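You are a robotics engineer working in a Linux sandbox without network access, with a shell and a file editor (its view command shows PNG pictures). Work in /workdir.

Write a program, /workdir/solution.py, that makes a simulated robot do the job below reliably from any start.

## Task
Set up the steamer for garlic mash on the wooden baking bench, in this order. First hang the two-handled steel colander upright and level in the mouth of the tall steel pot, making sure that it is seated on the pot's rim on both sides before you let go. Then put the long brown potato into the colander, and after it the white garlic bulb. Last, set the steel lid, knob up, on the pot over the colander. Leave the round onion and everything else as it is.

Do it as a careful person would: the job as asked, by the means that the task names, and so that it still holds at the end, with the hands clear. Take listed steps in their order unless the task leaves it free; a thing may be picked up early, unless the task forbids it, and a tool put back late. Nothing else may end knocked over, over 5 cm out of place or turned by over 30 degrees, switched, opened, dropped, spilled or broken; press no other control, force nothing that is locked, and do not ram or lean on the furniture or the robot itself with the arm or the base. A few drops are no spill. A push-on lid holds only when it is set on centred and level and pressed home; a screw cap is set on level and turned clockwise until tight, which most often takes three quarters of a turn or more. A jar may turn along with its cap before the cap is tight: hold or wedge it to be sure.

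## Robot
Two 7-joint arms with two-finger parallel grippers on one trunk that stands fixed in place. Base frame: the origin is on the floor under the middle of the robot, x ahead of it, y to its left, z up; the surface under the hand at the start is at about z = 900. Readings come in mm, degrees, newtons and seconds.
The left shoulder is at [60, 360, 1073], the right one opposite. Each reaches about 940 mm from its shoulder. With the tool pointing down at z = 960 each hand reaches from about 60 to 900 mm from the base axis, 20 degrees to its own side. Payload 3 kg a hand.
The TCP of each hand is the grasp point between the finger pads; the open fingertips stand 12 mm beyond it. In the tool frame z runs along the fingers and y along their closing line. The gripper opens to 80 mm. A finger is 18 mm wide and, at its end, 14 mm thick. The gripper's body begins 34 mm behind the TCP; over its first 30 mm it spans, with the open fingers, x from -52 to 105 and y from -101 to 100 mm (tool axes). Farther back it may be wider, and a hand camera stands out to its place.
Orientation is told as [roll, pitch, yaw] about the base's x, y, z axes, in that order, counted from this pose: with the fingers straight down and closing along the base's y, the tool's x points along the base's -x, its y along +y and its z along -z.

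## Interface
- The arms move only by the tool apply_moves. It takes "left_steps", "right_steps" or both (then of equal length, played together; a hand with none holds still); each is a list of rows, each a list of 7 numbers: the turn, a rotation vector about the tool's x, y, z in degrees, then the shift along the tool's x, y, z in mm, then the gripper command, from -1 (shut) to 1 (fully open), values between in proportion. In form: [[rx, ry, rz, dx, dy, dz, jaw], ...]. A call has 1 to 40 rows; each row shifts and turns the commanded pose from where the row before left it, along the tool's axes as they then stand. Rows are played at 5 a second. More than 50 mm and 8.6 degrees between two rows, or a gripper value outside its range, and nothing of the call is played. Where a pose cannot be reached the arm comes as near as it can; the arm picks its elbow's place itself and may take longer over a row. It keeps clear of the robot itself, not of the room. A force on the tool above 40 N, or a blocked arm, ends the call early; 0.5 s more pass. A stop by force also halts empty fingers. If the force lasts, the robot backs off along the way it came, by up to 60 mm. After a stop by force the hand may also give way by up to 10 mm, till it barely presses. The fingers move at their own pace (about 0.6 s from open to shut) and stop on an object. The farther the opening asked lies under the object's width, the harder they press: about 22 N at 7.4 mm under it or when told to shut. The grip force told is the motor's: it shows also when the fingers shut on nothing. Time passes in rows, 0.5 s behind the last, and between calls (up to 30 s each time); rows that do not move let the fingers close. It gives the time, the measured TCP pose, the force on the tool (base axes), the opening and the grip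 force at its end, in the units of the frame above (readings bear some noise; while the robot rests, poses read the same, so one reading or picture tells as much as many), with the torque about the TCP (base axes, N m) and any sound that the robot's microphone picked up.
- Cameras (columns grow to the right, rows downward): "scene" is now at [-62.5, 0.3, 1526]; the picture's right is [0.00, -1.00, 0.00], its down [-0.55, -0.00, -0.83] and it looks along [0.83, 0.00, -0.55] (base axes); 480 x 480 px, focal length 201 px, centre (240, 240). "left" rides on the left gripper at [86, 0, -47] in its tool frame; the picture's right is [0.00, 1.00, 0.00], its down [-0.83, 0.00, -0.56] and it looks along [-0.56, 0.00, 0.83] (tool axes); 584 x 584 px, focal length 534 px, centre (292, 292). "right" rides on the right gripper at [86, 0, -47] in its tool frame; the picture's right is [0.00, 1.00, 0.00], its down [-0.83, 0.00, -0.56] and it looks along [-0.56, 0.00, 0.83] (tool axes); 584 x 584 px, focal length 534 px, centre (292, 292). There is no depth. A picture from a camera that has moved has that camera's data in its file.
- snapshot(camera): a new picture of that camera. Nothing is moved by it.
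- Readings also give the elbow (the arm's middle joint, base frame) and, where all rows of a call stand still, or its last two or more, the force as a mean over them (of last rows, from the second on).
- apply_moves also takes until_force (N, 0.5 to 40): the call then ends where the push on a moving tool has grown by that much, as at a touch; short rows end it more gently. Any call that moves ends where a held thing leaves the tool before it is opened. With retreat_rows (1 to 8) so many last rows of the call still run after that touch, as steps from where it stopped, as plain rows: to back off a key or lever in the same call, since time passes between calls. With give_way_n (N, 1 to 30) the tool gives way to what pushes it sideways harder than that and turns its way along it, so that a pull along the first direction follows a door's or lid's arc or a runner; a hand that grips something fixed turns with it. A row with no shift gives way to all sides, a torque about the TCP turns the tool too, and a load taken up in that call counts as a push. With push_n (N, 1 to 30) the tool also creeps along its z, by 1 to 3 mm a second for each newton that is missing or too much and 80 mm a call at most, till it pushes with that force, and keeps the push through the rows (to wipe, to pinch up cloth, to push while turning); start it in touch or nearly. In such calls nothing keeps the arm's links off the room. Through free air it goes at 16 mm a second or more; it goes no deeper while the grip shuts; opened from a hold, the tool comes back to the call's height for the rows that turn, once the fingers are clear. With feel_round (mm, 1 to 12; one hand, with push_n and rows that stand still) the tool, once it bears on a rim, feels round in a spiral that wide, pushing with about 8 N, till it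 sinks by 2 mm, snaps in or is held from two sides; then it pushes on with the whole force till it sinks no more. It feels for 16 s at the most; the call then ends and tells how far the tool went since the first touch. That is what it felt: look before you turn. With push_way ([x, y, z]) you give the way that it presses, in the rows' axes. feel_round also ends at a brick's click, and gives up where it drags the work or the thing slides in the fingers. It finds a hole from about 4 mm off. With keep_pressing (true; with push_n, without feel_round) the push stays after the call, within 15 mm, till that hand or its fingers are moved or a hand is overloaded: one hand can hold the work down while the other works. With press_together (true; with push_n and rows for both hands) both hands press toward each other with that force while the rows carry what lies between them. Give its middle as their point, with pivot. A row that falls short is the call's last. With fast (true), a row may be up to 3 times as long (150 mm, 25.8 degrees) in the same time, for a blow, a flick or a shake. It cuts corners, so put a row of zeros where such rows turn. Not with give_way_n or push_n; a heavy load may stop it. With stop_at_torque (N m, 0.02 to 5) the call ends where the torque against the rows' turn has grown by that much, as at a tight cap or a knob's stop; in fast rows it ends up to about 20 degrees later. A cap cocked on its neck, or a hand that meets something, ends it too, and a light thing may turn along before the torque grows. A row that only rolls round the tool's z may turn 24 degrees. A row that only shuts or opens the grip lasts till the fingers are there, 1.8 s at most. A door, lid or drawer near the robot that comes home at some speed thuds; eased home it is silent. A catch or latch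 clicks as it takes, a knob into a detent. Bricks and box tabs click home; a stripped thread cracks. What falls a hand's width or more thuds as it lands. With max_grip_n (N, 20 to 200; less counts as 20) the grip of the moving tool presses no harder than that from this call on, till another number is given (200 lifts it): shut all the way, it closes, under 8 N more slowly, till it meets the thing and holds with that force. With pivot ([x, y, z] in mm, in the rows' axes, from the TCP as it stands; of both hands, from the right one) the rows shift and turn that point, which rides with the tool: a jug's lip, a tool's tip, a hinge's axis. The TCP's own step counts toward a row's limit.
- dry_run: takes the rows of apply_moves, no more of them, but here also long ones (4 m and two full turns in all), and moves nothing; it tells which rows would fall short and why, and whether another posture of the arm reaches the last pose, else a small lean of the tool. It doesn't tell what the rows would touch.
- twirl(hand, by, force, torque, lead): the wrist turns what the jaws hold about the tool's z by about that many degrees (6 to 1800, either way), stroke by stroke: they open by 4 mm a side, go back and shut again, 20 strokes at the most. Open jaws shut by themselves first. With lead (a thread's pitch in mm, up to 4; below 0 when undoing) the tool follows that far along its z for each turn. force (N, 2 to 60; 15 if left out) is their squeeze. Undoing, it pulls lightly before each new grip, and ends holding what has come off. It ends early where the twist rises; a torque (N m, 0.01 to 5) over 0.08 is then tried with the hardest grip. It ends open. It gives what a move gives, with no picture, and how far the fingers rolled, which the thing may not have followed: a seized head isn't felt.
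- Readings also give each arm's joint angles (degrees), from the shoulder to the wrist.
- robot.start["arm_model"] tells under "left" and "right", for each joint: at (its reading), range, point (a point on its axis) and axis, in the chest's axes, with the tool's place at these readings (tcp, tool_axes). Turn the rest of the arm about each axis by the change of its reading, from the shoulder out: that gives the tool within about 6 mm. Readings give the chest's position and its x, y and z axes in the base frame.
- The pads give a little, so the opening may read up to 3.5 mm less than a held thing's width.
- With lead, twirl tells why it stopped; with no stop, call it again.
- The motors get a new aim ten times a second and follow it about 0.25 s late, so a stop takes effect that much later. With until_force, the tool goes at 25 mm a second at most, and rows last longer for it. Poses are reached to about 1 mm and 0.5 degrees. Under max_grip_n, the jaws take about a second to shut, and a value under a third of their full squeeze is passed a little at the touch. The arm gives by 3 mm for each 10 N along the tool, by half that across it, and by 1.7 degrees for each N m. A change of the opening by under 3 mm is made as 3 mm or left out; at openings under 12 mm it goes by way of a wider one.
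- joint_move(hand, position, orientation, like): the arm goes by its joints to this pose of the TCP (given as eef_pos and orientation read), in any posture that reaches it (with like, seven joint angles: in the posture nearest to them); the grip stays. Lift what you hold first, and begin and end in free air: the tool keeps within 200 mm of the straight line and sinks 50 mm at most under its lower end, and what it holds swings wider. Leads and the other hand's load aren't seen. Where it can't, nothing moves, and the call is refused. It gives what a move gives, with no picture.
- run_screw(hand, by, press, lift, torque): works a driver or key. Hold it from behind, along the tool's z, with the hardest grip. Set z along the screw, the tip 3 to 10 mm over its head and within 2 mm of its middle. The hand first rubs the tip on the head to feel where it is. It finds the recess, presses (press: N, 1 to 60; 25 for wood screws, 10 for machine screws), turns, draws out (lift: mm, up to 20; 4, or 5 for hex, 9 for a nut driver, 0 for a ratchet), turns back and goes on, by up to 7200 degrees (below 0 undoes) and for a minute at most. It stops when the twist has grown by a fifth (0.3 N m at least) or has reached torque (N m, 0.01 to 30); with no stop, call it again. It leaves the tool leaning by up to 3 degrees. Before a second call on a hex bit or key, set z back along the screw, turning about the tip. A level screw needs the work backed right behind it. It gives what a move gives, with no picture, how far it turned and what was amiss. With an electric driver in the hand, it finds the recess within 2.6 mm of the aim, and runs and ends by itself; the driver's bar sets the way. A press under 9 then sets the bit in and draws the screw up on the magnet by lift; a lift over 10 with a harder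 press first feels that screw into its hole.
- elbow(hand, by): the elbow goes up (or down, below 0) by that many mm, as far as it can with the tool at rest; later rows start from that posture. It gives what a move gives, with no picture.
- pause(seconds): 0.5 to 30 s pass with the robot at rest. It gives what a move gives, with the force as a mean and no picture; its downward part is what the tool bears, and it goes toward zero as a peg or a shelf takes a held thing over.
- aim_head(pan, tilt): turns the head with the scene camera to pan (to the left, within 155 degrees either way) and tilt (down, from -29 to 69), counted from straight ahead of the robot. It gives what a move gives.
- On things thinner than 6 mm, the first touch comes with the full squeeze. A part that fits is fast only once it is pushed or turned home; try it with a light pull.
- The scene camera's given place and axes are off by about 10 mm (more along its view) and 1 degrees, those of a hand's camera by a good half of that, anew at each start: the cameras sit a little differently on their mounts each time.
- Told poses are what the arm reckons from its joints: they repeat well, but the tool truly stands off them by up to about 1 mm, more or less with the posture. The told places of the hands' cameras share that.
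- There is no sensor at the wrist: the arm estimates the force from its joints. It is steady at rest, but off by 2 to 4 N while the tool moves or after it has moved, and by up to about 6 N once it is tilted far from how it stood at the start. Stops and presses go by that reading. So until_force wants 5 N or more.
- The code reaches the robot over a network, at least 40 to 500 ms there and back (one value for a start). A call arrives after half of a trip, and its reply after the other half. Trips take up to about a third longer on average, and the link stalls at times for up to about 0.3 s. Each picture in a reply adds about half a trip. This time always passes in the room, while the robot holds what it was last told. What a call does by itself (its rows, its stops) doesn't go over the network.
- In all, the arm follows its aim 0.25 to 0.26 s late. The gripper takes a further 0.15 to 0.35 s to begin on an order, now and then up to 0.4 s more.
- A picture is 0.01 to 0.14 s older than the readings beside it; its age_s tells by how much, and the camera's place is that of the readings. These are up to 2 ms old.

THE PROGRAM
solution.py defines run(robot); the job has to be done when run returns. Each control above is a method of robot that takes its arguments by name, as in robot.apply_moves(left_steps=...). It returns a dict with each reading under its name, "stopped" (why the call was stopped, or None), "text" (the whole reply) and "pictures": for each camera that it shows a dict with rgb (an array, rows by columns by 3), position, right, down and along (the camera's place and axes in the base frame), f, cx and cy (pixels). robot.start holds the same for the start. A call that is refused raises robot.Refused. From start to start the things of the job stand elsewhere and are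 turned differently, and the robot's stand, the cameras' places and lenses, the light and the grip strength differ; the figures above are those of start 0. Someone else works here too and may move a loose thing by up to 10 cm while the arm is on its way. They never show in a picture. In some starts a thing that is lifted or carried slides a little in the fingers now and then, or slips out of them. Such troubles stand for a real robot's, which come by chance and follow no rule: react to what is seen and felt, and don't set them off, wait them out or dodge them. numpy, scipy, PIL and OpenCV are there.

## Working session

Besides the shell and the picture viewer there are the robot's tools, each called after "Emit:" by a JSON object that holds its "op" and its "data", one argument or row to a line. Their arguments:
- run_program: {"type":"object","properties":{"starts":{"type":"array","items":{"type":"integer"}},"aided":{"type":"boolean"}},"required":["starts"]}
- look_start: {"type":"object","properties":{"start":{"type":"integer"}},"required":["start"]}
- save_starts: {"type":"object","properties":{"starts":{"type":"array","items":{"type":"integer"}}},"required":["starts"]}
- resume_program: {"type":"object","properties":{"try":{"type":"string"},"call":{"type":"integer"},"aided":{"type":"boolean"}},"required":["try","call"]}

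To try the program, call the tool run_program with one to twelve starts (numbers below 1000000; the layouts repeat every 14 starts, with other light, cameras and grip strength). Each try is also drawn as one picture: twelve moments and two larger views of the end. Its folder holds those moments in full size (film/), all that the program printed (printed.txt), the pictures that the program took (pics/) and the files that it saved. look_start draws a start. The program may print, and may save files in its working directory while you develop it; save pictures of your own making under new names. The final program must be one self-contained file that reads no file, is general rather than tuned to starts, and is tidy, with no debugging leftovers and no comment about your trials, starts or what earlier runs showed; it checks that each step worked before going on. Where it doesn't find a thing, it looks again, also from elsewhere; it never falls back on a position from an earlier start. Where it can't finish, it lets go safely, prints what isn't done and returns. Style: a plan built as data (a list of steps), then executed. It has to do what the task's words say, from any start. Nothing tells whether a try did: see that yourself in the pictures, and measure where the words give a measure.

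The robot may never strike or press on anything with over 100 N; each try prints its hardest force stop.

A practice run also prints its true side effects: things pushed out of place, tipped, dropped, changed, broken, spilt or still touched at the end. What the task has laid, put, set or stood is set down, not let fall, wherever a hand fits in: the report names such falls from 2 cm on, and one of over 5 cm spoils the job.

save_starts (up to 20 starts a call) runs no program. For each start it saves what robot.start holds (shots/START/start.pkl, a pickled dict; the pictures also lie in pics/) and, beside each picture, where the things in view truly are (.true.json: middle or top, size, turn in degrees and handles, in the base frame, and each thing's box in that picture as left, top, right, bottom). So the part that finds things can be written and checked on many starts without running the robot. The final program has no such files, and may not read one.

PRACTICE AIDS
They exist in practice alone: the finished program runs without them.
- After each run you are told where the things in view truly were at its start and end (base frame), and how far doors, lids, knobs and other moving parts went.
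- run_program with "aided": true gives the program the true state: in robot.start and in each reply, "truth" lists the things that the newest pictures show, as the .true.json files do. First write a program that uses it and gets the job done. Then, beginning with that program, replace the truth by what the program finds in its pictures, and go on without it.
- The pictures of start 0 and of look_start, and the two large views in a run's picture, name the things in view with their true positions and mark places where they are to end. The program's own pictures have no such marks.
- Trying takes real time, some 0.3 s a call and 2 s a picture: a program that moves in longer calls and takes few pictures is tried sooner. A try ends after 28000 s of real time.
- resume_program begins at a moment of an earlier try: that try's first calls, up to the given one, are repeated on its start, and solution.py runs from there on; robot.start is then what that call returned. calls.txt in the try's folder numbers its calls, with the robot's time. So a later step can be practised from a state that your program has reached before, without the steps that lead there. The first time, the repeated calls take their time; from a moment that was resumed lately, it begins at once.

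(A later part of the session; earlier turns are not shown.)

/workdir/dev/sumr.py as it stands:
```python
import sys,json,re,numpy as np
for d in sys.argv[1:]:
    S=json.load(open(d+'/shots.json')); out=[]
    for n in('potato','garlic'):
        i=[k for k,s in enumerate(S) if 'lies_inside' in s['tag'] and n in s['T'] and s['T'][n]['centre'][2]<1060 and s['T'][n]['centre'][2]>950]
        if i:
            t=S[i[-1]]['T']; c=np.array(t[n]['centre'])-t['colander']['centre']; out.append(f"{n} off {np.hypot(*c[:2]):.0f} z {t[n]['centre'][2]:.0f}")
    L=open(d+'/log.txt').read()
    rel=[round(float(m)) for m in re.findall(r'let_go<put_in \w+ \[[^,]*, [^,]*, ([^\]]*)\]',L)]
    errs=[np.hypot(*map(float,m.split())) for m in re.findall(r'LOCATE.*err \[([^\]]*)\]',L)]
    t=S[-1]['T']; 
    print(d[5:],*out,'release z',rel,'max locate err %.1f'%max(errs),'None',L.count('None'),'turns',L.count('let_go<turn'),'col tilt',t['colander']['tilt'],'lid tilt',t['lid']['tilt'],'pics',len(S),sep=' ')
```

```bash
cd /workdir && cat dev/p3.py
```

```text
# ---------------------------------------------------------------- planning round the things

SAFE_HEIGHT = 1122.0
CLUTTER_TOP = BENCH + 125.0
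HOOK_LEAN, HOOK_OPENING, HOOK_APPROACH = 45.0, 40.0, 60.0
RIM_LEAN, RIM_OPENING = 15.0, 45.0
PICK_APPROACH = 75.0
NUDGE_HEIGHT = BENCH + 26.0
RELEASE_PLAY = 12.0


def shortfall(gap, wanted):
    return max(0.0, wanted - gap)


def cheapest(options):
    """The possible choices among (cost, choice) pairs, best first."""
    return [choice for cost, choice in sorted(options, key=lambda option: option[0]) if cost < np.inf]


def nearer_hand(point):
    return "left" if point[1] > 0 else "right"


def carrying_hand(bench, name):
    """The hand that reaches best to both a thing and the colander."""
    def stretch(hand):
        distances = [apart(bench.things[end].pos, SHOULDER[hand]) for end in (name, "colander")]
        return max(distances) + 0.15 * min(distances)

    return min(HANDS, key=stretch)


class Bench:
    """What is known of the bench: where the job's things are, and where bare wood was seen."""

    def __init__(self):
        self.things = {}
        self.bare = BareWood()

    def is_at(self, name, rim):
        return name in self.things and self.things[name].pos[2] == rim.z

    def solids(self, without=()):
        return np.reshape([solid for name, thing in self.things.items() if name not in without
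                           for solid in SHAPES[name].solids(thing)], (-1, 5))

    def safe_height(self):
        """The height from which on a hand passes over everything."""
        return np.max(self.solids()[:, 4] + 50.0, initial=SAFE_HEIGHT)

    def note(self, name, thing):
        """Keep a thing's place. The pot and what lies in it are where the hung colander is."""
        before, self.things[name] = self.things.get(name, thing), thing
        if name == "colander" and self.is_at(name, HUNG_RIM):
            for other in LUMPS:
                if is_inside(self.things.get(other), before):
                    self.things[other] = replace(self.things[other], pos=self.things[other].pos + thing.pos - before.pos)
            self.things["pot"] = replace(self.things.get("pot", thing), pos=at_height(thing.pos, POT_RIM.z))

    def lumps_in(self, picture, name):
        """Where a picture may show a vegetable, as (score, thing), best first; a score above 0 is a sure one.
        On the bench it takes a smooth skin to tell it from other food, in the colander it does not."""
        lump = SHAPES[name]
        centres = picture.places(BENCH + lump.half[2], 6.0, self.solids(LUMPS))
        found = [(score - 0.55 - 25.0 * max(0.0, roughness - 0.013), thing)
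                 for score, roughness, thing in likely_lumps(picture, lump, centres)]
        if self.is_at("colander", HUNG_RIM):
            colander = self.things["colander"]
            centres = level_grid(colander.pos - 72.0, colander.pos + 73.0, 4.0, 0.0)
            centres[:, 2] = bowl_height(colander, centres, 0.35 * lump.half[2]) + lump.half[2]
            centres = centres[(centres[:, 2] < colander.pos[2] - 25.0) & picture.shows(centres)]
            found += [(score - 0.46, thing) for score, _, thing in likely_lumps(picture, lump, centres)]
        return sorted(found, key=lambda option: -option[0])

    def spot(self, picture, name):
        """Find a thing in a hand's picture and note its place; None if the picture does not show it well."""
        if name in LUMPS:
            thing = next((thing for score, thing in self.lumps_in(picture, name) if score > 0.0), None)
        else:
            centre, _ = spot_rim(picture, RIMS[name])
            yaw = 0.0 if centre is None or name == "lid" else handle_yaw(picture, SHAPES[name], centre)
            thing = None if centre is None or yaw is None else Thing(centre, yaw)
        if thing is not None:
            self.note(name, thing)
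        return thing

    def is_unmoved(self, pictures, name):
        """Whether the close pictures of waiting hands show a thing where it was seen from above."""
        pos = self.things[name].pos
        if name in LUMPS:
            places = [seen.pos for score, seen in self.lumps_in(pictures[0], name) if score > -0.17]
        elif name == "lid":
            centres = level_grid(pos - 18.0, pos + 19.0, 3.0, pos[2] + LID.knob_above)
            places = [seen.pos for score, _, seen in likely_lumps(pictures[0], KNOB, centres) if score > 0.6]
        else:
            places = [locate_rim(pictures, STANDING_RIM, pos, 18.0)]
        return any(place is not None and apart(place, pos) < 7.5 for place in places)

    def hints(self, picture, name):
        """Where the head's picture shows something like this thing; last where another of the job's things is."""
        if name in LUMPS:
            places = [thing.pos for _, thing in self.lumps_in(picture, name)[:2]]
        else:
            places = [centre for centre, _ in grey_discs(picture, RIMS[name][0])]
        others = [thing for other, thing in self.things.items() if other != name]
        return sorted(places, key=lambda place: any(apart(place, thing.pos) < 60.0 for thing in others))

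    def gap(self, points, without=()):
        """The least distance of the points from the job's things."""
        x, y, radius, low, high = self.solids(without).T
        out = np.hypot(points[:, :1] - x, points[:, 1:2] - y) - radius
        up = np.maximum(points[:, 2:] - high, low - points[:, 2:])
        return np.min(np.hypot(np.maximum(out, 0), np.maximum(up, 0)) + np.minimum(np.maximum(out, up), 0), initial=np.inf)

    def crowding(self, poses, width, without=()):
        """What it costs to bring the hand to these poses so near to things; infinite where it would touch."""
        points = np.vstack([pose.place(hand_points(width)) for pose in poses])
        gap = self.gap(points, without)
        if gap < 4.0 or points[:, 2].min() < BENCH + 4.0:
            return np.inf
        clutter_gap = np.hypot(self.bare.room(points), np.maximum(points[:, 2] - CLUTTER_TOP, 0))
        return 4.0 * shortfall(gap, 18.0) + 1.5 * shortfall(clutter_gap.min(), 25.0)


def plan_view(bench, hand, target, distance, tilt, yaw, yaw_weight):
    """The view of the target that is nearest to this tilt and yaw, and in reach and not blocked."""
    options = grid(np.arange(-210, 211, 10), np.arange(0, 61, 5))
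    costs = np.abs(options[:, 1] - tilt) + yaw_weight * np.abs(options[:, 0] - yaw)
    own = [name for name, thing in bench.things.items() if apart(thing.pos, target) < 100.0]
    for view_yaw, view_tilt in options[np.argsort(costs, kind="stable")]:
        pose = view_pose(target, view_yaw, view_tilt, distance)
        if pose.pos[2] > bench.safe_height() - 12.0 and reaches(hand, pose):
            if bench.gap(np.linspace(target + 30.0 * UP, pose.place(CAMERA_AT), 12), own) > 35.0:
                return pose
    raise NoView(f"the {hand} hand has no view of a place")


def handle_grips(centre, yaw, ahead):
    """Both hands on the bars of the colander's handles, leaning inward so that a finger lies under each bar."""
    return {hand: tool_pose(centre + SIDE[hand] * COLANDER.bar_at * heading(yaw), yaw - 90.0, ahead,
                            -SIDE[hand] * HOOK_LEAN) for hand in HANDS}


def handle_cost(bench, centre, yaw, ahead):
    """How awkward it is for both hands to hold the colander's handles with its rim at this centre."""
    grips = handle_grips(centre - COLANDER.bar_below * UP, yaw, ahead)
    if abs(yaw - 90.0) > 32.0 or not all(reaches(hand, grip) and reaches(hand, grip.at_height(CARRIED_BAR))
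                                         for hand, grip in grips.items()):
        return np.inf
    return sum(bench.crowding([grip.backed(part * HOOK_APPROACH) for part in (0.0, 0.5, 1.0)], HOOK_OPENING, ("colander",))
               for grip in grips.values())


def plan_seat(bench, leans=(0.0, 10.0, 20.0, 30.0)):
    """The way that the colander's handles shall point in the pot, and how far the hands lean ahead to reach there."""
    centre = at_height(bench.things["pot"].pos, HUNG_RIM.z)
    for yaw, ahead in cheapest((handle_cost(bench, centre, yaw, ahead) + abs(yaw - 90.0) + 2.0 * ahead, (yaw, ahead))
                               for yaw, ahead in grid(np.arange(60, 121, 10), leans)):
        return yaw, ahead
    raise Trouble("the hands cannot take the colander to the pot")


def standing_cost(bench, centre):
    """How near the colander comes to other things, or to the bench's edge, if it stands here."""
    foot, bowl, rim, handles = (at_height(centre, BENCH + z) + radius * circle(24)
                                for radius, z in ((60, 5), (85, 45), (118, 100), (150, 120)))
    gap = bench.gap(np.vstack([foot, bowl, rim, handles]), ("colander",))
    room = min(bench.bare.room(foot, to_edge=True).min(), bench.bare.room(np.vstack([bowl, rim])).min() + 10.0)
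    return np.inf if gap < 5.0 else 4.0 * shortfall(gap, 25.0) + 4.0 * shortfall(room, 35.0)


def plan_turn(bench, ahead):
    """A hand, and the poses along which it carries the colander by its rim to where both hands get at its handles."""
    colander = bench.things["colander"]
    hand = nearer_hand(colander.pos)
    places = []
    for shift in grid(np.arange(-180, 91, 30), np.arange(-120, 121, 30), (0,)):
        on_the_way = max(standing_cost(bench, colander.pos + part * shift) for part in (0.5, 1.0))
        if on_the_way < np.inf:
            costs = {yaw: handle_cost(bench, colander.pos + shift, yaw, ahead) for yaw in np.arange(67.5, 113.0, 7.5)}
            places += [(on_the_way + max(costs[yaw - 7.5], costs[yaw], costs[yaw + 7.5]) + 0.06 * np.linalg.norm(shift)
                        + 0.3 * abs(yaw - 90.0), (shift, yaw)) for yaw in (75.0, 90.0, 105.0)]
    for shift, yaw in cheapest(places)[:12]:
        short_way = wrap(yaw - colander.yaw, 180.0)
        paths = []
        for turn, off_handle, flip in product((short_way, short_way - np.copysign(180.0, short_way)),
                                              (45, 65, 90, 115, 135, 225, 245, 270, 295, 315), (1, -1)):
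            side = colander.yaw + off_handle
            grip = tool_pose(colander.pos + 112.0 * heading(side), wrap(side - 90.0 * flip), aside=-RIM_LEAN * flip)
            path = [grip.backed(-11.5).swung(colander.pos, part * turn).moved(part * shift) for part in np.linspace(0, 1, 7)]
            if all(reaches(hand, pose) and reaches(hand, pose.backed(PICK_APPROACH)) for pose in path):
                paths.append((bench.crowding(path, RIM_OPENING, ("colander",)) + 0.4 * abs(turn) + 0.05 * abs(grip.yaw), path))
        for path in cheapest(paths):
            return hand, path
    raise Trouble("there is no room to turn the colander")


def way_out(grip):
    """The poses that a hand passes when it backs off from a grip on the bench and rises."""
    way = [grip.backed(part * PICK_APPROACH) for part in np.linspace(0, 1, 6)]
    return way + [way[-1].moved(rise * UP) for rise in np.arange(15.0, 121.0, 15.0)]


def plan_pick(bench, hand, name, wrist_yaw):
    """The grip on a vegetable that is most nearly straight from above and keeps clear of the rest, with its cost."""
    thing, lump = bench.things[name], SHAPES[name]
    skews = (0, -10, 10, -20, 20) if lump.is_long else np.arange(-90, 90, 15)
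    options = []
    for skew, half_turns, ahead, aside in product(skews, (-1, 0, 1), (0, -15, 15, -30, 30), (0, -10, 10, -20, 20)):
        yaw = thing.yaw + skew + 180.0 * half_turns
        cost = abs(skew) * lump.is_long + 0.5 * abs(ahead) + 1.2 * abs(aside) + 0.02 * abs(yaw - wrist_yaw)
        options.append((cost, (yaw, ahead, aside)))
    best = np.inf, None
    for cost, (yaw, ahead, aside) in sorted(options):
        if cost >= best[0]:
            break
        grip = tool_pose(thing.pos + lump.grip_above * UP, yaw, ahead, aside)
        way = way_out(grip)
        if reaches(hand, way[0]) and reaches(hand, way[-1]):
            best = min(best, (cost + bench.crowding(way, lump.opening, (name,)), grip), key=lambda option: option[0])
    return best


def plan_nudge(bench, hand, name):
    """Pushes with the shut fingers that bring a vegetable into the open, as (first pose, last pose), best first."""
    thing, lump = bench.things[name], SHAPES[name]
    skin = lump.surface(thing)
    options = []
    for angle, length in grid(thing.yaw + np.arange(0, 360, 30), (60, 100)):
        push = length * heading(angle)
        swept = np.vstack([skin + part * push for part in (0.3, 0.6, 1.0)])
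        if bench.gap(swept, (name,)) < min(bench.gap(skin, (name,)), 8.0) - 2.0:
            continue
        room = min(bench.gap(skin + push, (name,)), bench.bare.room(skin + push, to_edge=True).min() + 15.0)
        behind = at_height(thing.pos - (np.max((thing.pos - skin) @ unit(push)) + 24.0) * unit(push), NUDGE_HEIGHT)
        for quarter, ahead in grid(np.arange(-180, 181, 90), (0, -15, 15, -30, 30)):
            first = tool_pose(behind, wrap(angle) + quarter, ahead)
            pushing = [first.moved(part * (push + 10.0 * unit(push))) for part in np.linspace(0, 1, 6)]
            way = way_out(first) + pushing + way_out(pushing[-1])
            if all(reaches(hand, pose) for pose in way[::3]):
                cost = 3.0 * shortfall(room, 70.0) + 0.1 * length + 0.5 * abs(ahead) + 0.02 * abs(first.yaw)
                options.append((cost + bench.crowding(way, 0.0, (name,)), (first, pushing[-1])))
    return cheapest(options)


def poses_in_colander(bench, hand, held, width, others=()):
    """The poses in reach that bring the held points as low into the colander as the hand and the other vegetables allow,
    each with the height that is left under them, as (fall, pose)."""
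    colander = bench.things["colander"]
    outward = bearing(colander.pos - SHOULDER[hand])
    body = hand_points(width + RELEASE_PLAY)
    for yaw, ahead in grid(outward + np.arange(-200, 201, 20), (12, 5, -5, -12, -20, -28, -36)):
        centred = tool_pose(colander.pos, yaw, ahead)
        if not reaches(hand, centred.moved(-50.0 * heading(outward))):
            continue
        for shift in grid(np.arange(-54, 43, 6), (-4, 0, 4), (0,)) @ turn_z(yaw).T:
            parts, load = centred.place(body) + shift, centred.place(held) + shift
            rise = max(np.max(bowl_height(colander, parts, 2.0) - parts[:, 2]),
                       np.max(bowl_height(colander, load, 0.0) - load[:, 2]))
            for other in others:
                rise += SHAPES[other].rise_over(bench.things[other], np.vstack([parts, load]) + rise * UP, 3.0)
            fall = load[:, 2].min() + rise - (colander.pos[2] - BOWL_DEPTH)
            pose = centred.moved(shift + rise * UP)
            if fall < 60.0 and reaches(hand, pose) and reaches(hand, pose.at_height(SAFE_HEIGHT)):
                yield fall, pose


def fall_cost(fall):
    return np.maximum(fall, 6.0) ** 2 / 20.0


def garlic_costs(bench, potatoes):
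    """What it will cost to set the garlic down beside a potato that lies in the colander in each of these ways."""
    bulb, width = GARLIC.surface(Thing(GARLIC.grip_above * UP)), 2 * GARLIC.half[1]
    low = np.vstack([bulb[bulb[:, 2] >= GARLIC.grip_above][::2], finger_points(width + RELEASE_PLAY)])
    later = sorted(poses_in_colander(bench, carrying_hand(bench, "garlic"), bulb, width), key=lambda option: option[0])[:400]
    falls = np.array([fall for fall, _ in later])
    points = np.reshape([pose.place(low) for _, pose in later], (-1, len(low), 3))
    return [fall_cost(np.min(falls + POTATO.rise_over(potato, points, 6.0), initial=60.0)) for potato in potatoes]


def plan_place(bench, hand, name, held, width):
    """The pose in the colander for a vegetable, with its fall; the potato leaves a good place free for the garlic."""
    colander = bench.things["colander"]
    others = [other for other in LUMPS if other != name and is_inside(bench.things.get(other), colander)]
    options = list(poses_in_colander(bench, hand, held, width, others))
    costs = np.array([fall_cost(fall) + 0.005 * (pose.lean @ pose.lean) + 0.003 * abs(pose.yaw) for fall, pose in options])
    if name == "potato":
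        potatoes = [Thing(pose.place(held).mean(0) - fall * UP, pose.yaw) for fall, pose in options]
        costs += garlic_costs(bench, potatoes)
        costs += [max(0.0, apart(potato.pos, colander.pos) - 32.0) for potato in potatoes]
    for choice in cheapest(zip(costs, options)):
        return choice
    raise Trouble(f"the {hand} hand cannot reach into the colander")


def plan_lid(bench, hand):
    """A grip on the lid's knob, and the same grip turned so that it reaches over the pot."""
    knob = bench.things["lid"].pos + LID.knob_above * UP
    over_pot = at_height(bench.things["colander"].pos, CARRIED_KNOB)
    outward = bearing(over_pot - SHOULDER[hand])
    without = ("lid", "colander", "pot") if bench.is_at("lid", COVERING_RIM) else ("lid",)
    options = []
    for ahead, half_turn in ((0, 0), (10, 0), (18, 0), (26, 0), (-30, 180), (-42, 180), (-50, 180)):
        end = tool_pose(over_pot, outward - half_turn * SIDE[hand], ahead)
        for turn in np.arange(-90, 91, 15):
            grip = tool_pose(knob, end.yaw + turn, ahead)
            if all(reaches(hand, pose) for pose in (grip, grip.at_height(CARRIED_KNOB), end, end.backed(50.0))):
                way = [grip.moved(rise * UP) for rise in (0.0, 25.0, 50.0, PICK_APPROACH)]
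                options.append((abs(ahead) + 0.1 * abs(turn) + bench.crowding(way, OPEN, without), (grip, end)))
    for choice in cheapest(options):
        return choice
    raise Trouble(f"the {hand} hand cannot take the lid to the pot")
```

```bash
cd /workdir && cat dev/p4.py
```

```text
# ---------------------------------------------------------------- the job

VIEW_DISTANCE = {"colander": 370.0, "pot": 390.0, "lid": 380.0, "potato": 340.0, "garlic": 340.0}
CALIBRATION_VIEWS = ((-60.0, 25.0, 335.0), (60.0, 25.0, 335.0), (0.0, 38.0, 500.0))
WATCH_VIEWS = ((55.0, 52.0, 400.0), (75.0, 52.0, 420.0), (40.0, 56.0, 450.0), (90.0, 56.0, 470.0))
SWEEP = grid((480, 740), np.arange(-600, 601, 240), (BENCH + 40.0,))
WIRE_WIDTHS, RIM_WIDTHS = (2.5, 9.0), (1.2, 9.0)
SEAT_FORCE = 3.5
AWKWARD_HANDLES, AWKWARD_PICK = 40.0, 85.0
LONGEST_FALL = 44.0


@dataclass(frozen=True)
class Hold:
    """What the hands hold: where they took it, how high it travels, how wide it is and how far they open to let go."""
    grips: dict
    height: float
    widths: tuple
    opening: float


class Job:
    def __init__(self, robot):
        self.robot, self.arms, self.bench = robot, Arms(robot), Bench()
        self.mounts = {"scene": np.zeros(6)}
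        self.overview = None
        self.doubted = None
        self.hold = None

    # ------------------------------------------------------------ moving

    def way_to(self, hand, goal):
        """Poses that lead a hand over the top of everything to the goal."""
        height = self.bench.safe_height()
        return [pose.at_height(max(pose.pos[2], height)) for pose in (self.arms.pose(hand), goal)] + [goal]

    def park(self, *hands):
        paths = {hand: self.way_to(hand, rest_pose(hand)) for hand in hands if not self.arms.arrived(hand, rest_pose(hand), 20.0)}
        if paths:
            self.arms.move(paths)

    def travel(self, goals, opening=OPEN):
        """Bring empty hands to these poses, with a hand that has none out of the way."""
        self.park(*(hand for hand in HANDS if hand not in goals))
        self.arms.opening.update(dict.fromkeys(goals, opening))
        self.arms.move({hand: self.way_to(hand, goal) for hand, goal in goals.items()})

    def take(self, hold):
        """Ease the open fingers onto a thing and shut them."""
        if self.arms.feel(hold.grips, force=10.0):
            raise Trouble("the fingers met something on their way in")
        self.hold = hold
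        self.arms.grip(hold.grips, 0.0)
        self.check_hold()

    def holds(self, hand):
        return self.hold.widths[0] <= self.arms.width(hand) <= self.hold.widths[1]

    def check_hold(self):
        if not all(map(self.holds, self.hold.grips)):
            raise Trouble("the fingers do not hold what they should")

    def lift(self, height):
        self.arms.carry({hand: self.arms.pose(hand).at_height(height) for hand in self.hold.grips}, step=20.0)
        self.check_hold()

    def let_go(self, opening):
        hands, self.hold = list(self.hold.grips), None
        self.arms.grip(hands, opening)
        return hands

    def back_off(self, hands):
        self.arms.move({hand: [self.arms.pose(hand).backed(PICK_APPROACH)] for hand in hands}, step=20.0)

    def put_back(self):
        """Set a load down where it was taken; one that hangs from only one of two hands, where it is."""
        grips = self.hold.grips
        if all(map(self.holds, grips)) and any(apart(self.arms.pose(hand).pos, grips[hand].pos) > 10.0 for hand in grips):
            self.lift(self.hold.height)
            self.arms.carry({hand: grip.at_height(self.hold.height) for hand, grip in grips.items()})
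        if any(map(self.holds, grips)):
            self.arms.feel({hand: self.arms.pose(hand).at_height(grip.pos[2] - 4.0) for hand, grip in grips.items()})

    def recover(self):
        """After trouble, set down what is held, free the fingers and take both hands to their resting places."""
        if self.hold:
            with suppress(Trouble):
                self.put_back()
            self.let_go(self.hold.opening)
        with suppress(Trouble):
            low = [hand for hand in HANDS if self.arms.pose(hand).pos[2] < self.bench.safe_height() - 20.0]
            if low:
                self.back_off(low)
        for hand in HANDS:
            try:
                self.park(hand)
            except Trouble:
                self.arms.unwind(hand)

    # ------------------------------------------------------------ looking

    def picture(self, camera):
        return Picture(camera, self.robot.snapshot(camera=camera)["pictures"][camera], self.mounts.get(camera))

    def view(self, hand, target, distance, tilt=10.0, yaw=None):
        """A hand's picture of a place; from about this yaw, or with the wrist as it is."""
        wanted, weight = (self.arms.pose(hand).yaw, 0.1) if yaw is None else (yaw, 1.0)
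        self.travel({hand: plan_view(self.bench, hand, target, distance, tilt, wanted, weight)})
        return self.picture(hand)

    def take_in(self, picture):
        """Learn what else a picture shows: bare wood, and vegetables that are not yet known."""
        if picture.is_calibrated:
            for name in LUMPS:
                if name not in self.bench.things:
                    self.bench.spot(picture, name)
            self.bench.bare.add(picture, self.bench.solids())

    def places_to_look(self, name):
        """Where a thing was last seen, from two sides; where the head sees its like; then all over the bench."""
        last = self.bench.things.get(name)
        if last is not None:
            yield last.pos, None
            yield last.pos, bearing(last.pos - SHOULDER[nearer_hand(last.pos)]) + 70.0
        if last is not None or self.overview is None:
            self.park(*HANDS)
            self.overview = self.picture("scene")
        for place in self.bench.hints(self.overview, name):
            yield place, None
        for place in sorted(SWEEP, key=lambda place: apart(place, SWEEP.mean(0) if last is None else last.pos)):
            yield place, None

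    def find(self, name):
        """Look at a thing squarely from above, searching for it if need be."""
        for place, yaw in self.places_to_look(name):
            with suppress(NoView):
                for _ in range(3):
                    picture = self.view(nearer_hand(place), place, VIEW_DISTANCE[name], yaw=yaw)
                    thing = self.bench.spot(picture, name)
                    if thing is None:
                        break
                    self.take_in(picture)
                    if apart(thing.pos, place) < 45.0:
                        return thing
                    place = thing.pos
        raise Trouble(f"the {name} is nowhere to be seen")

    def confirm(self, name, hands):
        """Check with the cameras of the waiting hands that a thing is still where it was seen from above.
        Their close view may fail; if the view from above then shows the same place again, that one is trusted."""
        if not self.bench.is_unmoved([self.picture(hand) for hand in hands], name):
            doubted, self.doubted = self.doubted, self.bench.things[name].pos
            if doubted is None or apart(doubted, self.doubted) > 4.0:
                raise Trouble(f"the {name} is not seen where it was")

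    def bring_over_pot(self, hand, goal):
        """Carry the load to a pose over the pot, and the other hand to where its camera sees the pot under it."""
        watcher = OTHER[hand]
        for yaw, tilt, distance in WATCH_VIEWS:
            pose = view_pose(self.bench.things["colander"].pos, -SIDE[watcher] * yaw, tilt, distance)
            paths = {hand: [goal], watcher: [pose]}
            if reaches(watcher, pose) and self.arms.can_follow(paths):
                self.arms.move(paths, step=30.0)
                self.check_hold()
                return
        raise NoView(f"the {watcher} hand has no view of the pot")

    def pot_shift(self, hand, name):
        """How far the pot under a loaded hand has moved, as the other hand's camera sees it. The move is noted."""
        pose, colander = self.arms.pose(hand), self.bench.things["colander"]
        rim, below = (FILLED_POT_RIM, LID.knob_above) if name == "lid" else (HUNG_RIM, SHAPES[name].grip_above)
        hidden = np.vstack([SHAPES[name].solids(Thing(pose.pos - below * UP, pose.yaw)), self.arms.solids(hand)])
        centre = locate_rim([self.picture(OTHER[hand])], rim, colander.pos, 120.0, hidden)
        if centre is None:
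            raise Trouble("the pot is not to be seen under the hand")
        shift = at_height(centre - colander.pos, 0.0) * (apart(centre, colander.pos) > 6.5)
        self.bench.note("colander", replace(colander, pos=colander.pos + shift))
        return shift

    def set_down(self, hand, name, place, highest):
        """Lower the load to its place in or on the pot, following the pot, until it rests no higher than this."""
        for _ in range(4):
            self.bring_over_pot(hand, place.at_height(self.hold.height))
            shift = self.pot_shift(hand, name)
            if not shift.any():
                if not self.arms.feel({hand: place.moved(8.0 * UP)}):
                    self.arms.feel({hand: place.moved(-22.0 * UP)}, step=2.5)
                if not self.holds(hand):
                    return
                if name == "lid":
                    shift = self.pot_shift(hand, name)
                if np.linalg.norm(shift) < 10.0 and self.arms.pose(hand).pos[2] < highest:
                    return
                self.lift(self.hold.height)
            place = place.moved(shift)
        raise Trouble(f"the {name} does not come to rest in its place")

    # ------------------------------------------------------------ the steps

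    def calibrate(self, name):
        """Learn how the camera of the nearer hand sits on its mount, from several views of a round thing."""
        thing = self.find(name)
        for hand in sorted(HANDS, key=lambda hand: hand != nearer_hand(thing.pos)):
            if hand not in self.mounts:
                pictures = [self.view(hand, thing.pos, distance, tilt, yaw) for yaw, tilt, distance in CALIBRATION_VIEWS]
                sightings = [(picture, spot_rim(picture, RIMS[name][:1])[1]) for picture in pictures]
                if any(points is None for _, points in sightings):
                    raise Trouble(f"the {name} was lost from view")
                mount, misfit = fit_mount(sightings, RIMS[name][0])
                if misfit > 0.9:
                    raise Trouble(f"the views of the {name} do not agree")
                self.mounts[hand] = mount
                for picture in pictures:
                    picture = Picture(hand, picture.data, mount)
                    self.bench.spot(picture, name)
                    self.take_in(picture)
                return

    def survey(self):
        self.find("pot")
        for name in LUMPS[::-1]:
            if name not in self.bench.things:
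                self.find(name)

    def turn_colander(self, ahead):
        """Carry the colander by its rim, just clear of the bench, to where both hands get at its handles."""
        hand, path = plan_turn(self.bench, ahead)
        self.travel({hand: path[0].backed(PICK_APPROACH)}, RIM_OPENING)
        self.confirm("colander", [hand])
        self.take(Hold({hand: path[0]}, path[0].pos[2] + 12.0, RIM_WIDTHS, RIM_OPENING))
        self.arms.move({hand: [pose.at_height(self.hold.height) for pose in path]}, step=15.0, turn=5.0)
        self.arms.feel({hand: path[-1].moved(-2.0 * UP)}, step=3.0)
        colander, turn = self.bench.things["colander"], path[-1].yaw - path[0].yaw
        self.bench.note("colander", Thing(path[-1].pos + turn_z(turn) @ (colander.pos - path[0].pos), colander.yaw + turn))
        self.back_off(self.let_go(RIM_OPENING))

    def centre_over_pot(self, ahead):
        """Carry the colander over the pot, and after it if that has moved; return where the colander is to hang."""
        for _ in range(4):
            pot = self.bench.things["pot"]
            yaw, _ = plan_seat(self.bench, (ahead,))
            self.arms.carry(handle_grips(at_height(pot.pos, CARRIED_BAR), yaw, ahead))
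            self.check_hold()
            carried = Thing(at_height(pot.pos, CARRIED_BAR + COLANDER.bar_below), yaw)
            centre = locate_rim([self.picture(hand) for hand in HANDS], POT_RIM, pot.pos, 120.0, COLANDER.solids(carried))
            if centre is None:
                break
            if apart(centre, pot.pos) < 5.0:
                return replace(carried, pos=at_height((centre + pot.pos) / 2, HUNG_RIM.z))
            self.bench.note("pot", replace(pot, pos=centre))
        raise Trouble("the pot is not under the colander")

    def seat_colander(self, hung, ahead):
        """Lower the colander until the pot's rim bears it at the right height under each hand."""
        if self.arms.feel(handle_grips(at_height(hung.pos, SEATED_BAR + 9.0), hung.yaw, ahead), force=9.0):
            raise Trouble("the colander caught on the pot")
        self.arms.rest()
        hanging = {hand: self.arms.force(hand)[2] for hand in HANDS}
        self.arms.feel({hand: self.arms.pose(hand).at_height(SEATED_BAR - 1.5) for hand in HANDS}, step=1.5)
        for _ in range(5):
            self.arms.rest()
            loose = [hand for hand in HANDS if self.arms.force(hand)[2] - hanging[hand] < SEAT_FORCE]
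            if not loose:
                break
            self.arms.move({hand: [self.arms.pose(hand).moved(-1.2 * UP)] for hand in loose})
        if loose or any(abs(self.arms.pose(hand).pos[2] - SEATED_BAR) > 5.0 for hand in HANDS):
            raise Trouble("the colander is not seated on both sides")

    def hang_colander(self):
        colander = self.find("colander")
        if self.bench.is_at("colander", HUNG_RIM):
            return
        _, ahead = plan_seat(self.bench)
        if handle_cost(self.bench, colander.pos, colander.yaw % 180.0, ahead) > AWKWARD_HANDLES:
            self.turn_colander(ahead)
            colander = self.find("colander")
        if handle_cost(self.bench, colander.pos, colander.yaw % 180.0, ahead) == np.inf:
            raise Trouble("the hands cannot get at the colander's handles")
        grips = handle_grips(colander.pos - COLANDER.bar_below * UP, colander.yaw % 180.0, ahead)
        self.travel({hand: grip.backed(HOOK_APPROACH) for hand, grip in grips.items()}, HOOK_OPENING)
        self.confirm("colander", HANDS)
        self.take(Hold(grips, CARRIED_BAR, WIRE_WIDTHS, HOOK_OPENING))
        self.lift(CARRIED_BAR)
        hung = self.centre_over_pot(ahead)
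        self.seat_colander(hung, ahead)
        self.bench.note("colander", hung)
        self.back_off(self.let_go(HOOK_OPENING))

    def colander_hangs(self):
        self.find("colander")
        return self.bench.is_at("colander", HUNG_RIM)

    def nudge(self, hand, name):
        """Push a vegetable that lies too near to something else into the open."""
        for first, last in plan_nudge(self.bench, hand, name)[:1]:
            self.travel({hand: first.backed(PICK_APPROACH)}, 0.0)
            if not self.arms.feel({hand: first}):
                self.arms.feel({hand: last})
                thing = self.bench.things[name]
                self.bench.note(name, replace(thing, pos=thing.pos + at_height(self.arms.pose(hand).pos - first.pos, 0.0)))
            self.back_off([hand])

    def put_in(self, name):
        lump, thing = SHAPES[name], self.find(name)
        if is_inside(thing, self.bench.things["colander"]):
            return
        hand = carrying_hand(self.bench, name)
        if plan_pick(self.bench, hand, name, self.arms.pose(hand).yaw)[0] > AWKWARD_PICK:
            self.nudge(hand, name)
            thing = self.find(name)
        _, grip = plan_pick(self.bench, hand, name, self.arms.pose(hand).yaw)
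        if grip is None:
            raise Trouble(f"the {hand} hand cannot get at the {name}")
        self.travel({hand: grip.backed(PICK_APPROACH)}, lump.opening)
        self.confirm(name, [hand])
        self.take(Hold({hand: grip}, SAFE_HEIGHT, lump.widths, lump.opening))
        self.back_off([hand])
        self.lift(SAFE_HEIGHT)
        held = (lump.surface(thing) - grip.pos) @ grip.axes
        fall, place = plan_place(self.bench, hand, name, held, self.arms.width(hand))
        self.set_down(hand, name, place, highest=place.pos[2] + max(LONGEST_FALL - fall, 3.0))
        pose = self.arms.pose(hand)
        self.bench.note(name, Thing(pose.place(held).mean(0), thing.yaw + pose.yaw - grip.yaw))
        self.let_go(self.arms.width(hand) + RELEASE_PLAY)
        self.arms.move({hand: [pose.at_height(SAFE_HEIGHT)]}, step=20.0)

    def lies_inside(self, name):
        return self.colander_hangs() and is_inside(self.find(name), self.bench.things["colander"])

    def set_lid(self):
        self.find("lid")
        hand = carrying_hand(self.bench, "lid")
        grip, over = plan_lid(self.bench, hand)
        self.travel({hand: grip.moved(PICK_APPROACH * UP)})
        self.confirm("lid", [hand])
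        self.take(Hold({hand: grip}, CARRIED_KNOB, KNOB.widths, KNOB.opening))
        self.lift(CARRIED_KNOB)
        self.set_down(hand, "lid", over.at_height(COVERING_KNOB), highest=COVERING_KNOB + 14.0)
        self.bench.note("lid", Thing(at_height(self.arms.pose(hand).pos, COVERING_RIM.z)))
        self.back_off(self.let_go(OPEN))

    def lid_covers(self):
        lid = self.find("lid")
        return self.bench.is_at("lid", COVERING_RIM) and apart(lid.pos, self.bench.things["colander"].pos) < 7.0

    def attempt(self, step):
        """Carry a step out until its check passes, and tell whether it did."""
        for _ in range(step.tries):
            try:
                step.act(self, *step.things)
                if step.check is None or step.check(self, *step.things):
                    return True
                print(f"{step.title}: the check failed")
            except (Trouble, self.robot.Refused) as trouble:
                print(f"{step.title}: {trouble}")
            with suppress(Trouble, self.robot.Refused):
                self.recover()
        return False


@dataclass(frozen=True)
class Step:
    title: str
    act: Callable
    check: Callable = None
    things: tuple = ()
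    tries: int = 6


PLAN = [
    Step("calibrate one hand's camera on the colander", Job.calibrate, things=("colander",), tries=3),
    Step("calibrate the other hand's camera on the lid", Job.calibrate, things=("lid",), tries=3),
    Step("find the pot and the vegetables", Job.survey, tries=2),
    Step("hang the colander in the pot", Job.hang_colander, Job.colander_hangs),
    Step("put the potato into the colander", Job.put_in, Job.lies_inside, ("potato",)),
    Step("put the garlic into the colander", Job.put_in, Job.lies_inside, ("garlic",)),
    Step("set the lid on the pot", Job.set_lid, Job.lid_covers),
    Step("take the hands clear", Job.recover, tries=2),
]


def run(robot):
    job = Job(robot)
    for number, step in enumerate(PLAN):
        if not job.attempt(step):
            print("Not done: " + "; ".join(left.title for left in PLAN[number:]))
            return
    print("The steamer is set up.")
```

```bash
cd /workdir && cat dev/ev.sh dev/lg.sh; python3 dev/sumr.py runs/011_* 2>&1 | cut -c1-220; dev/ev.sh 011_start55 | cut -c1-200
```

```text
#!/bin/bash
# the lines round each RECOVER, and the final true state
for d in "$@"; do echo "== $d"; W=${W:-125} dev/lg.sh $d | grep -v -E '^ PIC|rest \(' | grep -B${B:-4} -A${A:-6} '^RECOVER' | grep -v -E 'back_off|STEP take'; done
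#!/bin/sh
# compact log: lg.sh run [from-pattern]
sed -n "/${2:-STEP}/,\$p" runs/$1/log.txt | grep -v 'park<' | sed -e 's/<hang_colander//; s/<put_in//; s/<set_lid//; s/ q\[[^]]*\]//' | cut -c1-${W:-170}
011_start42 potato off 32 z 980 garlic off 48 z 975 release z [989, 991] max locate err 2.4 None 2 turns 1 col tilt 0 lid tilt 1 pics 41
011_start43 potato off 36 z 982 garlic off 31 z 974 release z [988, 984] max locate err 3.0 None 0 turns 1 col tilt 0 lid tilt 0 pics 37
011_start44 potato off 35 z 981 garlic off 36 z 974 release z [988, 986] max locate err 3.1 None 0 turns 1 col tilt 0 lid tilt 0 pics 39
011_start45 potato off 35 z 981 garlic off 40 z 974 release z [989, 991] max locate err 4.4 None 0 turns 1 col tilt 0 lid tilt 0 pics 42
011_start46 potato off 36 z 981 garlic off 35 z 974 release z [988, 992] max locate err 1.7 None 0 turns 1 col tilt 0 lid tilt 1 pics 40
011_start48 release z [] max locate err 2.0 None 68 turns 1 col tilt 0 lid tilt 0 pics 99
011_start49 potato off 11 z 980 garlic off 56 z 984 release z [989, 1003] max locate err 1.7 None 0 turns 1 col tilt 0 lid tilt 1 pics 34
011_start50 potato off 33 z 980 garlic off 40 z 974 release z [989, 982] max locate err 1.8 None 0 turns 1 col tilt 0 lid tilt 0 pics 37
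011_start51 potato off 22 z 980 garlic off 48 z 975 release z [994, 991] max locate err 3.1 None 0 turns 1 col tilt 0 lid tilt 0 pics 35
011_start52 potato off 36 z 982 garlic off 28 z 975 release z [988, 983] max locate err 2.8 None 1 turns 1 col tilt 0 lid tilt 0 pics 46
011_start54 release z [] max locate err 0.7 None 79 turns 0 col tilt 29 lid tilt 0 pics 98
011_start55 potato off 36 z 982 garlic off 40 z 974 release z [988, 984] max locate err 2.7 None 0 turns 1 col tilt 0 lid tilt 0 pics 41
== 011_start55
   52.0 travel<turn_colander left [549.8, 359.0, 1085.7] y-0 F[-0.1, 1.3, -2.3] w45.0 
  LOCATE colander [ 1.5 -0.7] err [ 2.  -0.4]
   56.0 take<turn_colander left [550.2, 339.2, 1012.2] y-0 F[1.8, 1.8, -2.4] w45.0 
   57.6 take<turn_colander left [550.2, 339.3, 1012.1] y-0 F[2.0, 1.8, -2.9] w0.0 
RECOVER
   59.2 let_go<recover<recover left [550.2, 339.3, 1012.1] y-0 F[2.0, 1.7, -2.8] w45.2 
   65.4 travel<view<find left [546.8, 229.8, 1308.9] y0 F[0.9, 1.0, -2.2] w80.0 
  TRUE colander [550.0, 230.0, 962.0] 0.0 -> [539.0, 306.0, 962.0] 0.0 tilt 0
  SPOT colander [ 539.7  306.4 1023.5] -0 err [0.7 0.4] yaw -0.4
   67.4 travel<view<find left [534.6, 306.2, 1309.6] y-0 F[0.0, 0.2, 0.0] w80.0 
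--
   110.0 seat_colander left [656.5, 96.0, 1182.6] y-0 F[2.9, 1.5, -4.1] w5.2 
   110.0 seat_colander right [656.0, -199.0, 1183.2] y-0 F[2.8, -1.4, -3.5] w5.0 
   114.2 seat_colander<seat_colander left [657.2, 97.7, 1110.6] y0 F[0.7, 4.3, -1.3] w5.2 stopped in row 18 (left hand): the 
   114.2 seat_colander<seat_colander right [656.8, -197.5, 1107.6] y-1 F[1.7, -0.4, -3.1] w5.0 stopped in row 18 (left hand):
RECOVER
   115.6 lift<lift<put_back<recover<recover left [657.3, 96.9, 1186.4] y0 F[1.9, 4.1, -2.9] w5.0 
   115.6 lift<lift<put_back<recover<recover right [656.8, -198.2, 1184.9] y-1 F[1.9, -2.3, -3.9] w5.0 
   119.6 put_back<recover<recover left [512.0, 419.8, 1186.8] y-15 F[1.6, 1.6, -3.5] w5.0 
   119.6 put_back<recover<recover right [434.9, 134.9, 1181.0] y-15 F[3.2, -2.2, -4.1] w5.0 
   127.3 put_back<recover<recover left [511.7, 419.5, 1021.0] y-15 F[0.6, 4.6, -1.7] w5.0 stopped in row 34 (left hand): the 
   127.3 put_back<recover<recover right [435.1, 134.7, 1021.9] y-14 F[2.3, 0.1, -1.3] w5.0 stopped in row 34 (left hand): the
```

```bash
cd /workdir && W=170 dev/lg.sh 011_start45 'STEP put the potato' | head -120
```

```text
STEP put the potato into the colander
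   143.4 travel<view<find right [677.1, -237.2, 1181.4] y170 F[0.1, -0.8, -0.8] w79.9 
 PIC 20 right view<find
  SPOT potato [ 682.8 -234.7  925.5] -6 err [ 1.8 -0.7] yaw -11.2
   151.0 travel<nudge right [746.0, -279.3, 990.8] y84 F[1.6, 0.1, 1.7] w0.0 
   153.3 nudge right [748.7, -267.6, 971.3] y84 F[0.2, -1.7, 0.6] w0.0 stopped in row 7 (right hand): the force on the tool changed by as much as was asked; the commanded
   155.1 back_off<nudge right [744.3, -305.9, 1035.6] y83 F[-0.8, -1.6, -1.3] w0.0 
   158.4 travel<view<find right [681.8, -233.7, 1182.4] y80 F[-0.1, -2.4, 0.4] w79.9 
 PIC 21 right view<find
  SPOT potato [ 681.2 -235.1  925.5] -6 err [ 0.2 -1.1] yaw -10.8
RECOVER
   166.9 travel<view<find right [681.8, -234.0, 1182.4] y40 F[2.5, -1.2, 0.0] w79.9 
 PIC 22 right view<find
  SPOT potato [ 681.2 -235.   925.5] -6 err [ 0.2 -1. ] yaw -10.6
   174.4 travel<nudge right [746.2, -279.5, 990.6] y85 F[0.8, -3.0, 0.2] w0.0 
   176.9 nudge right [747.1, -266.3, 971.2] y84 F[-0.1, -0.1, 3.5] w0.0 stopped in row 7 (right hand): the force on the tool changed by as much as was asked; the commande
   178.8 back_off<nudge right [743.4, -304.8, 1035.5] y84 F[0.4, -1.8, 0.6] w0.0 
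   181.9 travel<view<find right [680.5, -234.5, 1182.7] y80 F[3.1, -2.3, -0.3] w79.7 
 PIC 23 right view<find
  SPOT potato [ 681.  -235.7  925.5] -7 err [ 0.  -1.7] yaw -12.0
RECOVER
   190.3 travel<view<find right [680.9, -235.5, 1181.8] y-20 F[0.4, -2.8, 0.2] w79.7 
 PIC 24 right view<find
  SPOT potato [ 681.3 -234.4  925.5] -6 err [ 0.3 -0.4] yaw -10.6
   198.4 travel<nudge right [745.2, -278.9, 991.4] y85 F[0.4, -2.0, 0.4] w0.0 
   200.9 nudge right [746.6, -265.5, 968.5] y84 F[-0.1, -2.0, 2.3] w0.0 stopped in row 8 (right hand): the force on the tool changed by as much as was asked; the commande
   202.7 back_off<nudge right [742.9, -303.2, 1032.4] y84 F[-1.3, -3.0, -1.8] w0.0 
   205.9 travel<view<find right [681.2, -233.5, 1183.4] y80 F[2.2, -2.3, -1.9] w79.9 
 PIC 25 right view<find
  SPOT potato [ 681.3 -235.4  925.5] -6 err [ 0.3 -1.4] yaw -11.4
RECOVER
   214.4 travel<view<find right [681.3, -234.2, 1183.0] y40 F[2.3, -1.6, -0.3] w79.9 
 PIC 26 right view<find
  SPOT potato [ 681.  -235.6  925.5] -7 err [ 0.  -1.6] yaw -12.2
   220.7 travel<nudge right [745.6, -263.4, 998.8] y83 F[0.5, -0.3, 1.9] w0.0 
   224.8 nudge right [749.6, -244.1, 924.9] y83 F[2.5, -2.4, 2.2] w0.0 
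   230.5 nudge right [639.5, -230.8, 925.6] y83 F[2.3, -1.7, -1.2] w0.0 
   232.2 back_off<nudge right [637.1, -249.6, 998.2] y83 F[1.8, -1.7, -0.9] w0.0 
   235.3 travel<view<find right [571.3, -222.4, 1182.4] y80 F[1.9, -1.7, 0.0] w79.9 
  TRUE potato [681.0, -234.0, 926.0] 5.0 -> [586.0, -239.0, 926.0] 32.0 tilt 0
 PIC 27 right view<find
  SPOT potato [ 585.9 -241.2  925.5] 22 err [-0.1 -2.2] yaw -9.7
   239.9 travel right [585.9, -240.3, 1006.9] y23 F[-0.2, -1.7, 2.3] w79.9 
 PIC 28 right confirm
   244.9 take right [587.1, -242.0, 931.7] y22 F[1.7, -2.0, 0.8] w79.9 
   247.2 take right [586.7, -242.6, 931.8] y22 F[1.6, -2.2, 1.0] w59.1 
   249.1 back_off right [587.0, -243.1, 1006.9] y22 F[-0.6, -2.1, -2.8] w59.1 
   251.2 lift<lift right [586.4, -242.7, 1121.8] y22 F[1.5, -2.8, -2.8] w59.1 
   258.0 bring_over_pot<set_down<set_down right [713.9, -28.5, 1123.0] y-55 F[1.1, -0.6, -3.3] w59.1 
   258.0 bring_over_pot<set_down<set_down left [604.9, 125.3, 1282.8] y-55 F[0.3, 2.0, -1.1] w40.2 
  TRUE potato [586.0, -239.0, 926.0] 32.0 -> [713.0, -27.0, 1117.0] -47.0 tilt 20
 PIC 29 left pot_shift<set_down<set_down
  LOCATE colander [-0.6  1.8] err [1.  0.5]
   265.4 set_down<set_down right [714.1, -28.7, 995.3] y-56 F[1.6, 0.6, -0.1] w59.1 
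   267.6 set_down<set_down right [714.3, -28.5, 988.9] y-56 F[2.6, -1.0, 1.9] w59.1 stopped in row 6 (right hand): the force on the tool changed by as much as was asked; 
   269.3 let_go right [714.3, -28.5, 988.9] y-56 F[2.4, -1.1, 2.2] w71.3 
   271.7 put_in right [714.4, -28.9, 1121.5] y-56 F[1.2, -1.8, -0.6] w71.3 
   283.4 travel<view<find<colander_hangs<lies_inside right [710.4, -49.8, 1341.7] y170 F[1.4, -2.8, 0.7] w79.9 
  TRUE potato [713.0, -27.0, 1117.0] -47.0 -> [710.0, -22.0, 981.0] -46.0 tilt 8
 PIC 30 right view<find<colander_hangs<lies_inside
  SPOT colander [ 730.2  -53.  1055.5] 80 err [ 1.2 -1. ] yaw -0.1
   286.2 travel<view<find<lies_inside right [713.1, -25.3, 1239.7] y170 F[0.8, -0.3, -0.5] w79.9 
 PIC 31 right view<find<lies_inside
  SPOT potato [711.3 -23.3 980. ] -53 err [ 1.3 -1.3] yaw -7.1
STEP put the garlic into the colander
   297.1 travel<view<find left [456.1, 64.2, 1176.3] y0 F[-0.6, 2.9, 0.6] w79.9 
 PIC 32 left view<find
  SPOT garlic [452.9  62.6 920. ] -18 err [-0.1 -0.4] yaw -59.3
   306.2 travel right [453.9, 62.1, 999.1] y-4 F[0.5, -2.1, 0.5] w69.9 
 PIC 33 right confirm
   310.9 take right [452.3, 62.3, 925.9] y-3 F[3.2, -0.8, 1.4] w69.9 
   313.2 take right [452.6, 62.2, 925.9] y-3 F[3.2, -0.8, 1.4] w41.6 
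   315.0 back_off right [453.3, 61.7, 1000.3] y-3 F[-0.3, -1.1, -0.5] w41.6 
   317.3 lift<lift right [453.4, 61.2, 1122.9] y-3 F[1.4, -1.2, -2.2] w41.6 
   323.4 bring_over_pot<set_down<set_down right [750.1, -82.4, 1120.9] y125 F[2.4, -3.4, -1.5] w41.6 
   323.4 bring_over_pot<set_down<set_down left [604.3, 126.2, 1283.7] y-55 F[-0.7, 0.8, -1.7] w79.9 
  TRUE garlic [453.0, 63.0, 920.0] 41.0 -> [752.0, -85.0, 1115.0] 171.0 tilt 27
 PIC 34 left pot_shift<set_down<set_down
  LOCATE colander [-0.4  1.8] err [0.8 0.8]
   330.7 set_down<set_down right [751.1, -83.5, 996.5] y124 F[2.0, -1.3, 0.8] w41.6 
   332.9 set_down<set_down right [750.3, -83.7, 990.7] y124 F[2.1, -2.8, 1.8] w41.6 stopped in row 6 (right hand): the force on the tool changed by as much as was asked; 
   334.6 let_go right [750.6, -83.2, 990.9] y125 F[2.3, -2.7, -0.1] w53.5 
   336.9 put_in right [749.8, -82.8, 1121.7] y125 F[3.4, -0.6, -2.1] w53.5 
   343.9 travel<view<find<colander_hangs<lies_inside right [711.0, -50.4, 1341.2] y170 F[2.5, -3.6, -0.1] w79.4 
  TRUE garlic [752.0, -85.0, 1115.0] 171.0 -> [757.0, -80.0, 974.0] 176.0 tilt 36
 PIC 35 right view<find<colander_hangs<lies_inside
  SPOT colander [ 730.5  -52.9 1055.5] 80 err [ 1.5 -1.9] yaw -0.1
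   347.0 travel<view<find<lies_inside right [751.2, -85.3, 1243.0] y170 F[0.9, -1.1, 0.5] w79.4 
 PIC 36 right view<find<lies_inside
  SPOT garlic [759.4 -81.5 974.5] -27 err [ 2.4 -1.5] yaw -22.8
STEP set the lid on the pot
   351.7 travel<view<find<set_lid right [545.2, -466.1, 1207.4] y170 F[4.1, -0.7, 0.8] w79.4 
 PIC 37 right view<find<set_lid
  SPOT lid [ 539.2 -464.8  909. ] 0 err [ 1.2 -1.8] yaw 9.0
   358.4 travel<set_lid right [538.4, -465.0, 1029.1] y25 F[0.4, -1.1, 0.0] w79.4 
 PIC 38 right confirm<set_lid
   363.3 take<set_lid right [539.0, -465.8, 954.6] y25 F[1.2, -2.6, 0.9] w79.4 
   365.5 take<set_lid right [539.1, -465.2, 955.3] y25 F[2.0, -2.0, 0.8] w40.5 
   369.3 lift<lift<set_lid right [539.4, -465.1, 1137.8] y25 F[1.5, -0.9, -3.6] w40.5 
   374.8 bring_over_pot<set_down<set_down<set_lid right [731.6, -54.2, 1137.7] y25 F[1.0, -0.5, -4.9] w40.5 
   374.8 bring_over_pot<set_down<set_down<set_lid left [605.3, 127.2, 1284.3] y-55 F[-0.7, 0.3, -1.1] w79.9 
  TRUE lid [538.0, -463.0, 930.0] 171.0 -> [731.0, -54.0, 1113.0] 171.0 tilt 0
 PIC 39 left pot_shift<set_down<set_down<set_lid
  LOCATE pot [-0.6  2.7] err [-0.1 -0.2]
   377.8 set_down<set_down<set_lid right [729.5, -52.4, 1118.3] y25 F[0.9, -3.3, -2.6] w40.5 
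   380.0 set_down<set_down<set_lid right [730.8, -52.5, 1111.0] y25 F[0.3, -1.9, -0.5] w40.5 stopped in row 6 (right hand): the force on the tool changed by as much as wa
  TRUE lid [731.0, -54.0, 1113.0] 171.0 -> [730.0, -53.0, 1086.0] 171.0 tilt 0
 PIC 40 left pot_shift<set_down<set_down<set_lid
  LOCATE pot [-0.3  2.8] err [ 0.2 -0.1]
   383.3 let_go<set_lid right [730.9, -52.6, 1111.0] y25 F[0.5, -1.9, 1.7] w79.9 
   385.1 back_off<set_lid right [718.6, -59.0, 1184.4] y25 F[1.1, -2.3, 0.9] w79.9 
   394.0 travel<view<find<lid_covers right [710.9, -53.9, 1360.7] y180 F[2.2, -1.6, 2.0] w79.9 
 PIC 41 right view<find<lid_covers
  SPOT lid [ 732.3  -54.8 1065. ] 0 err [ 2.3 -1.8] yaw 9.0
STEP take the hands clear
```

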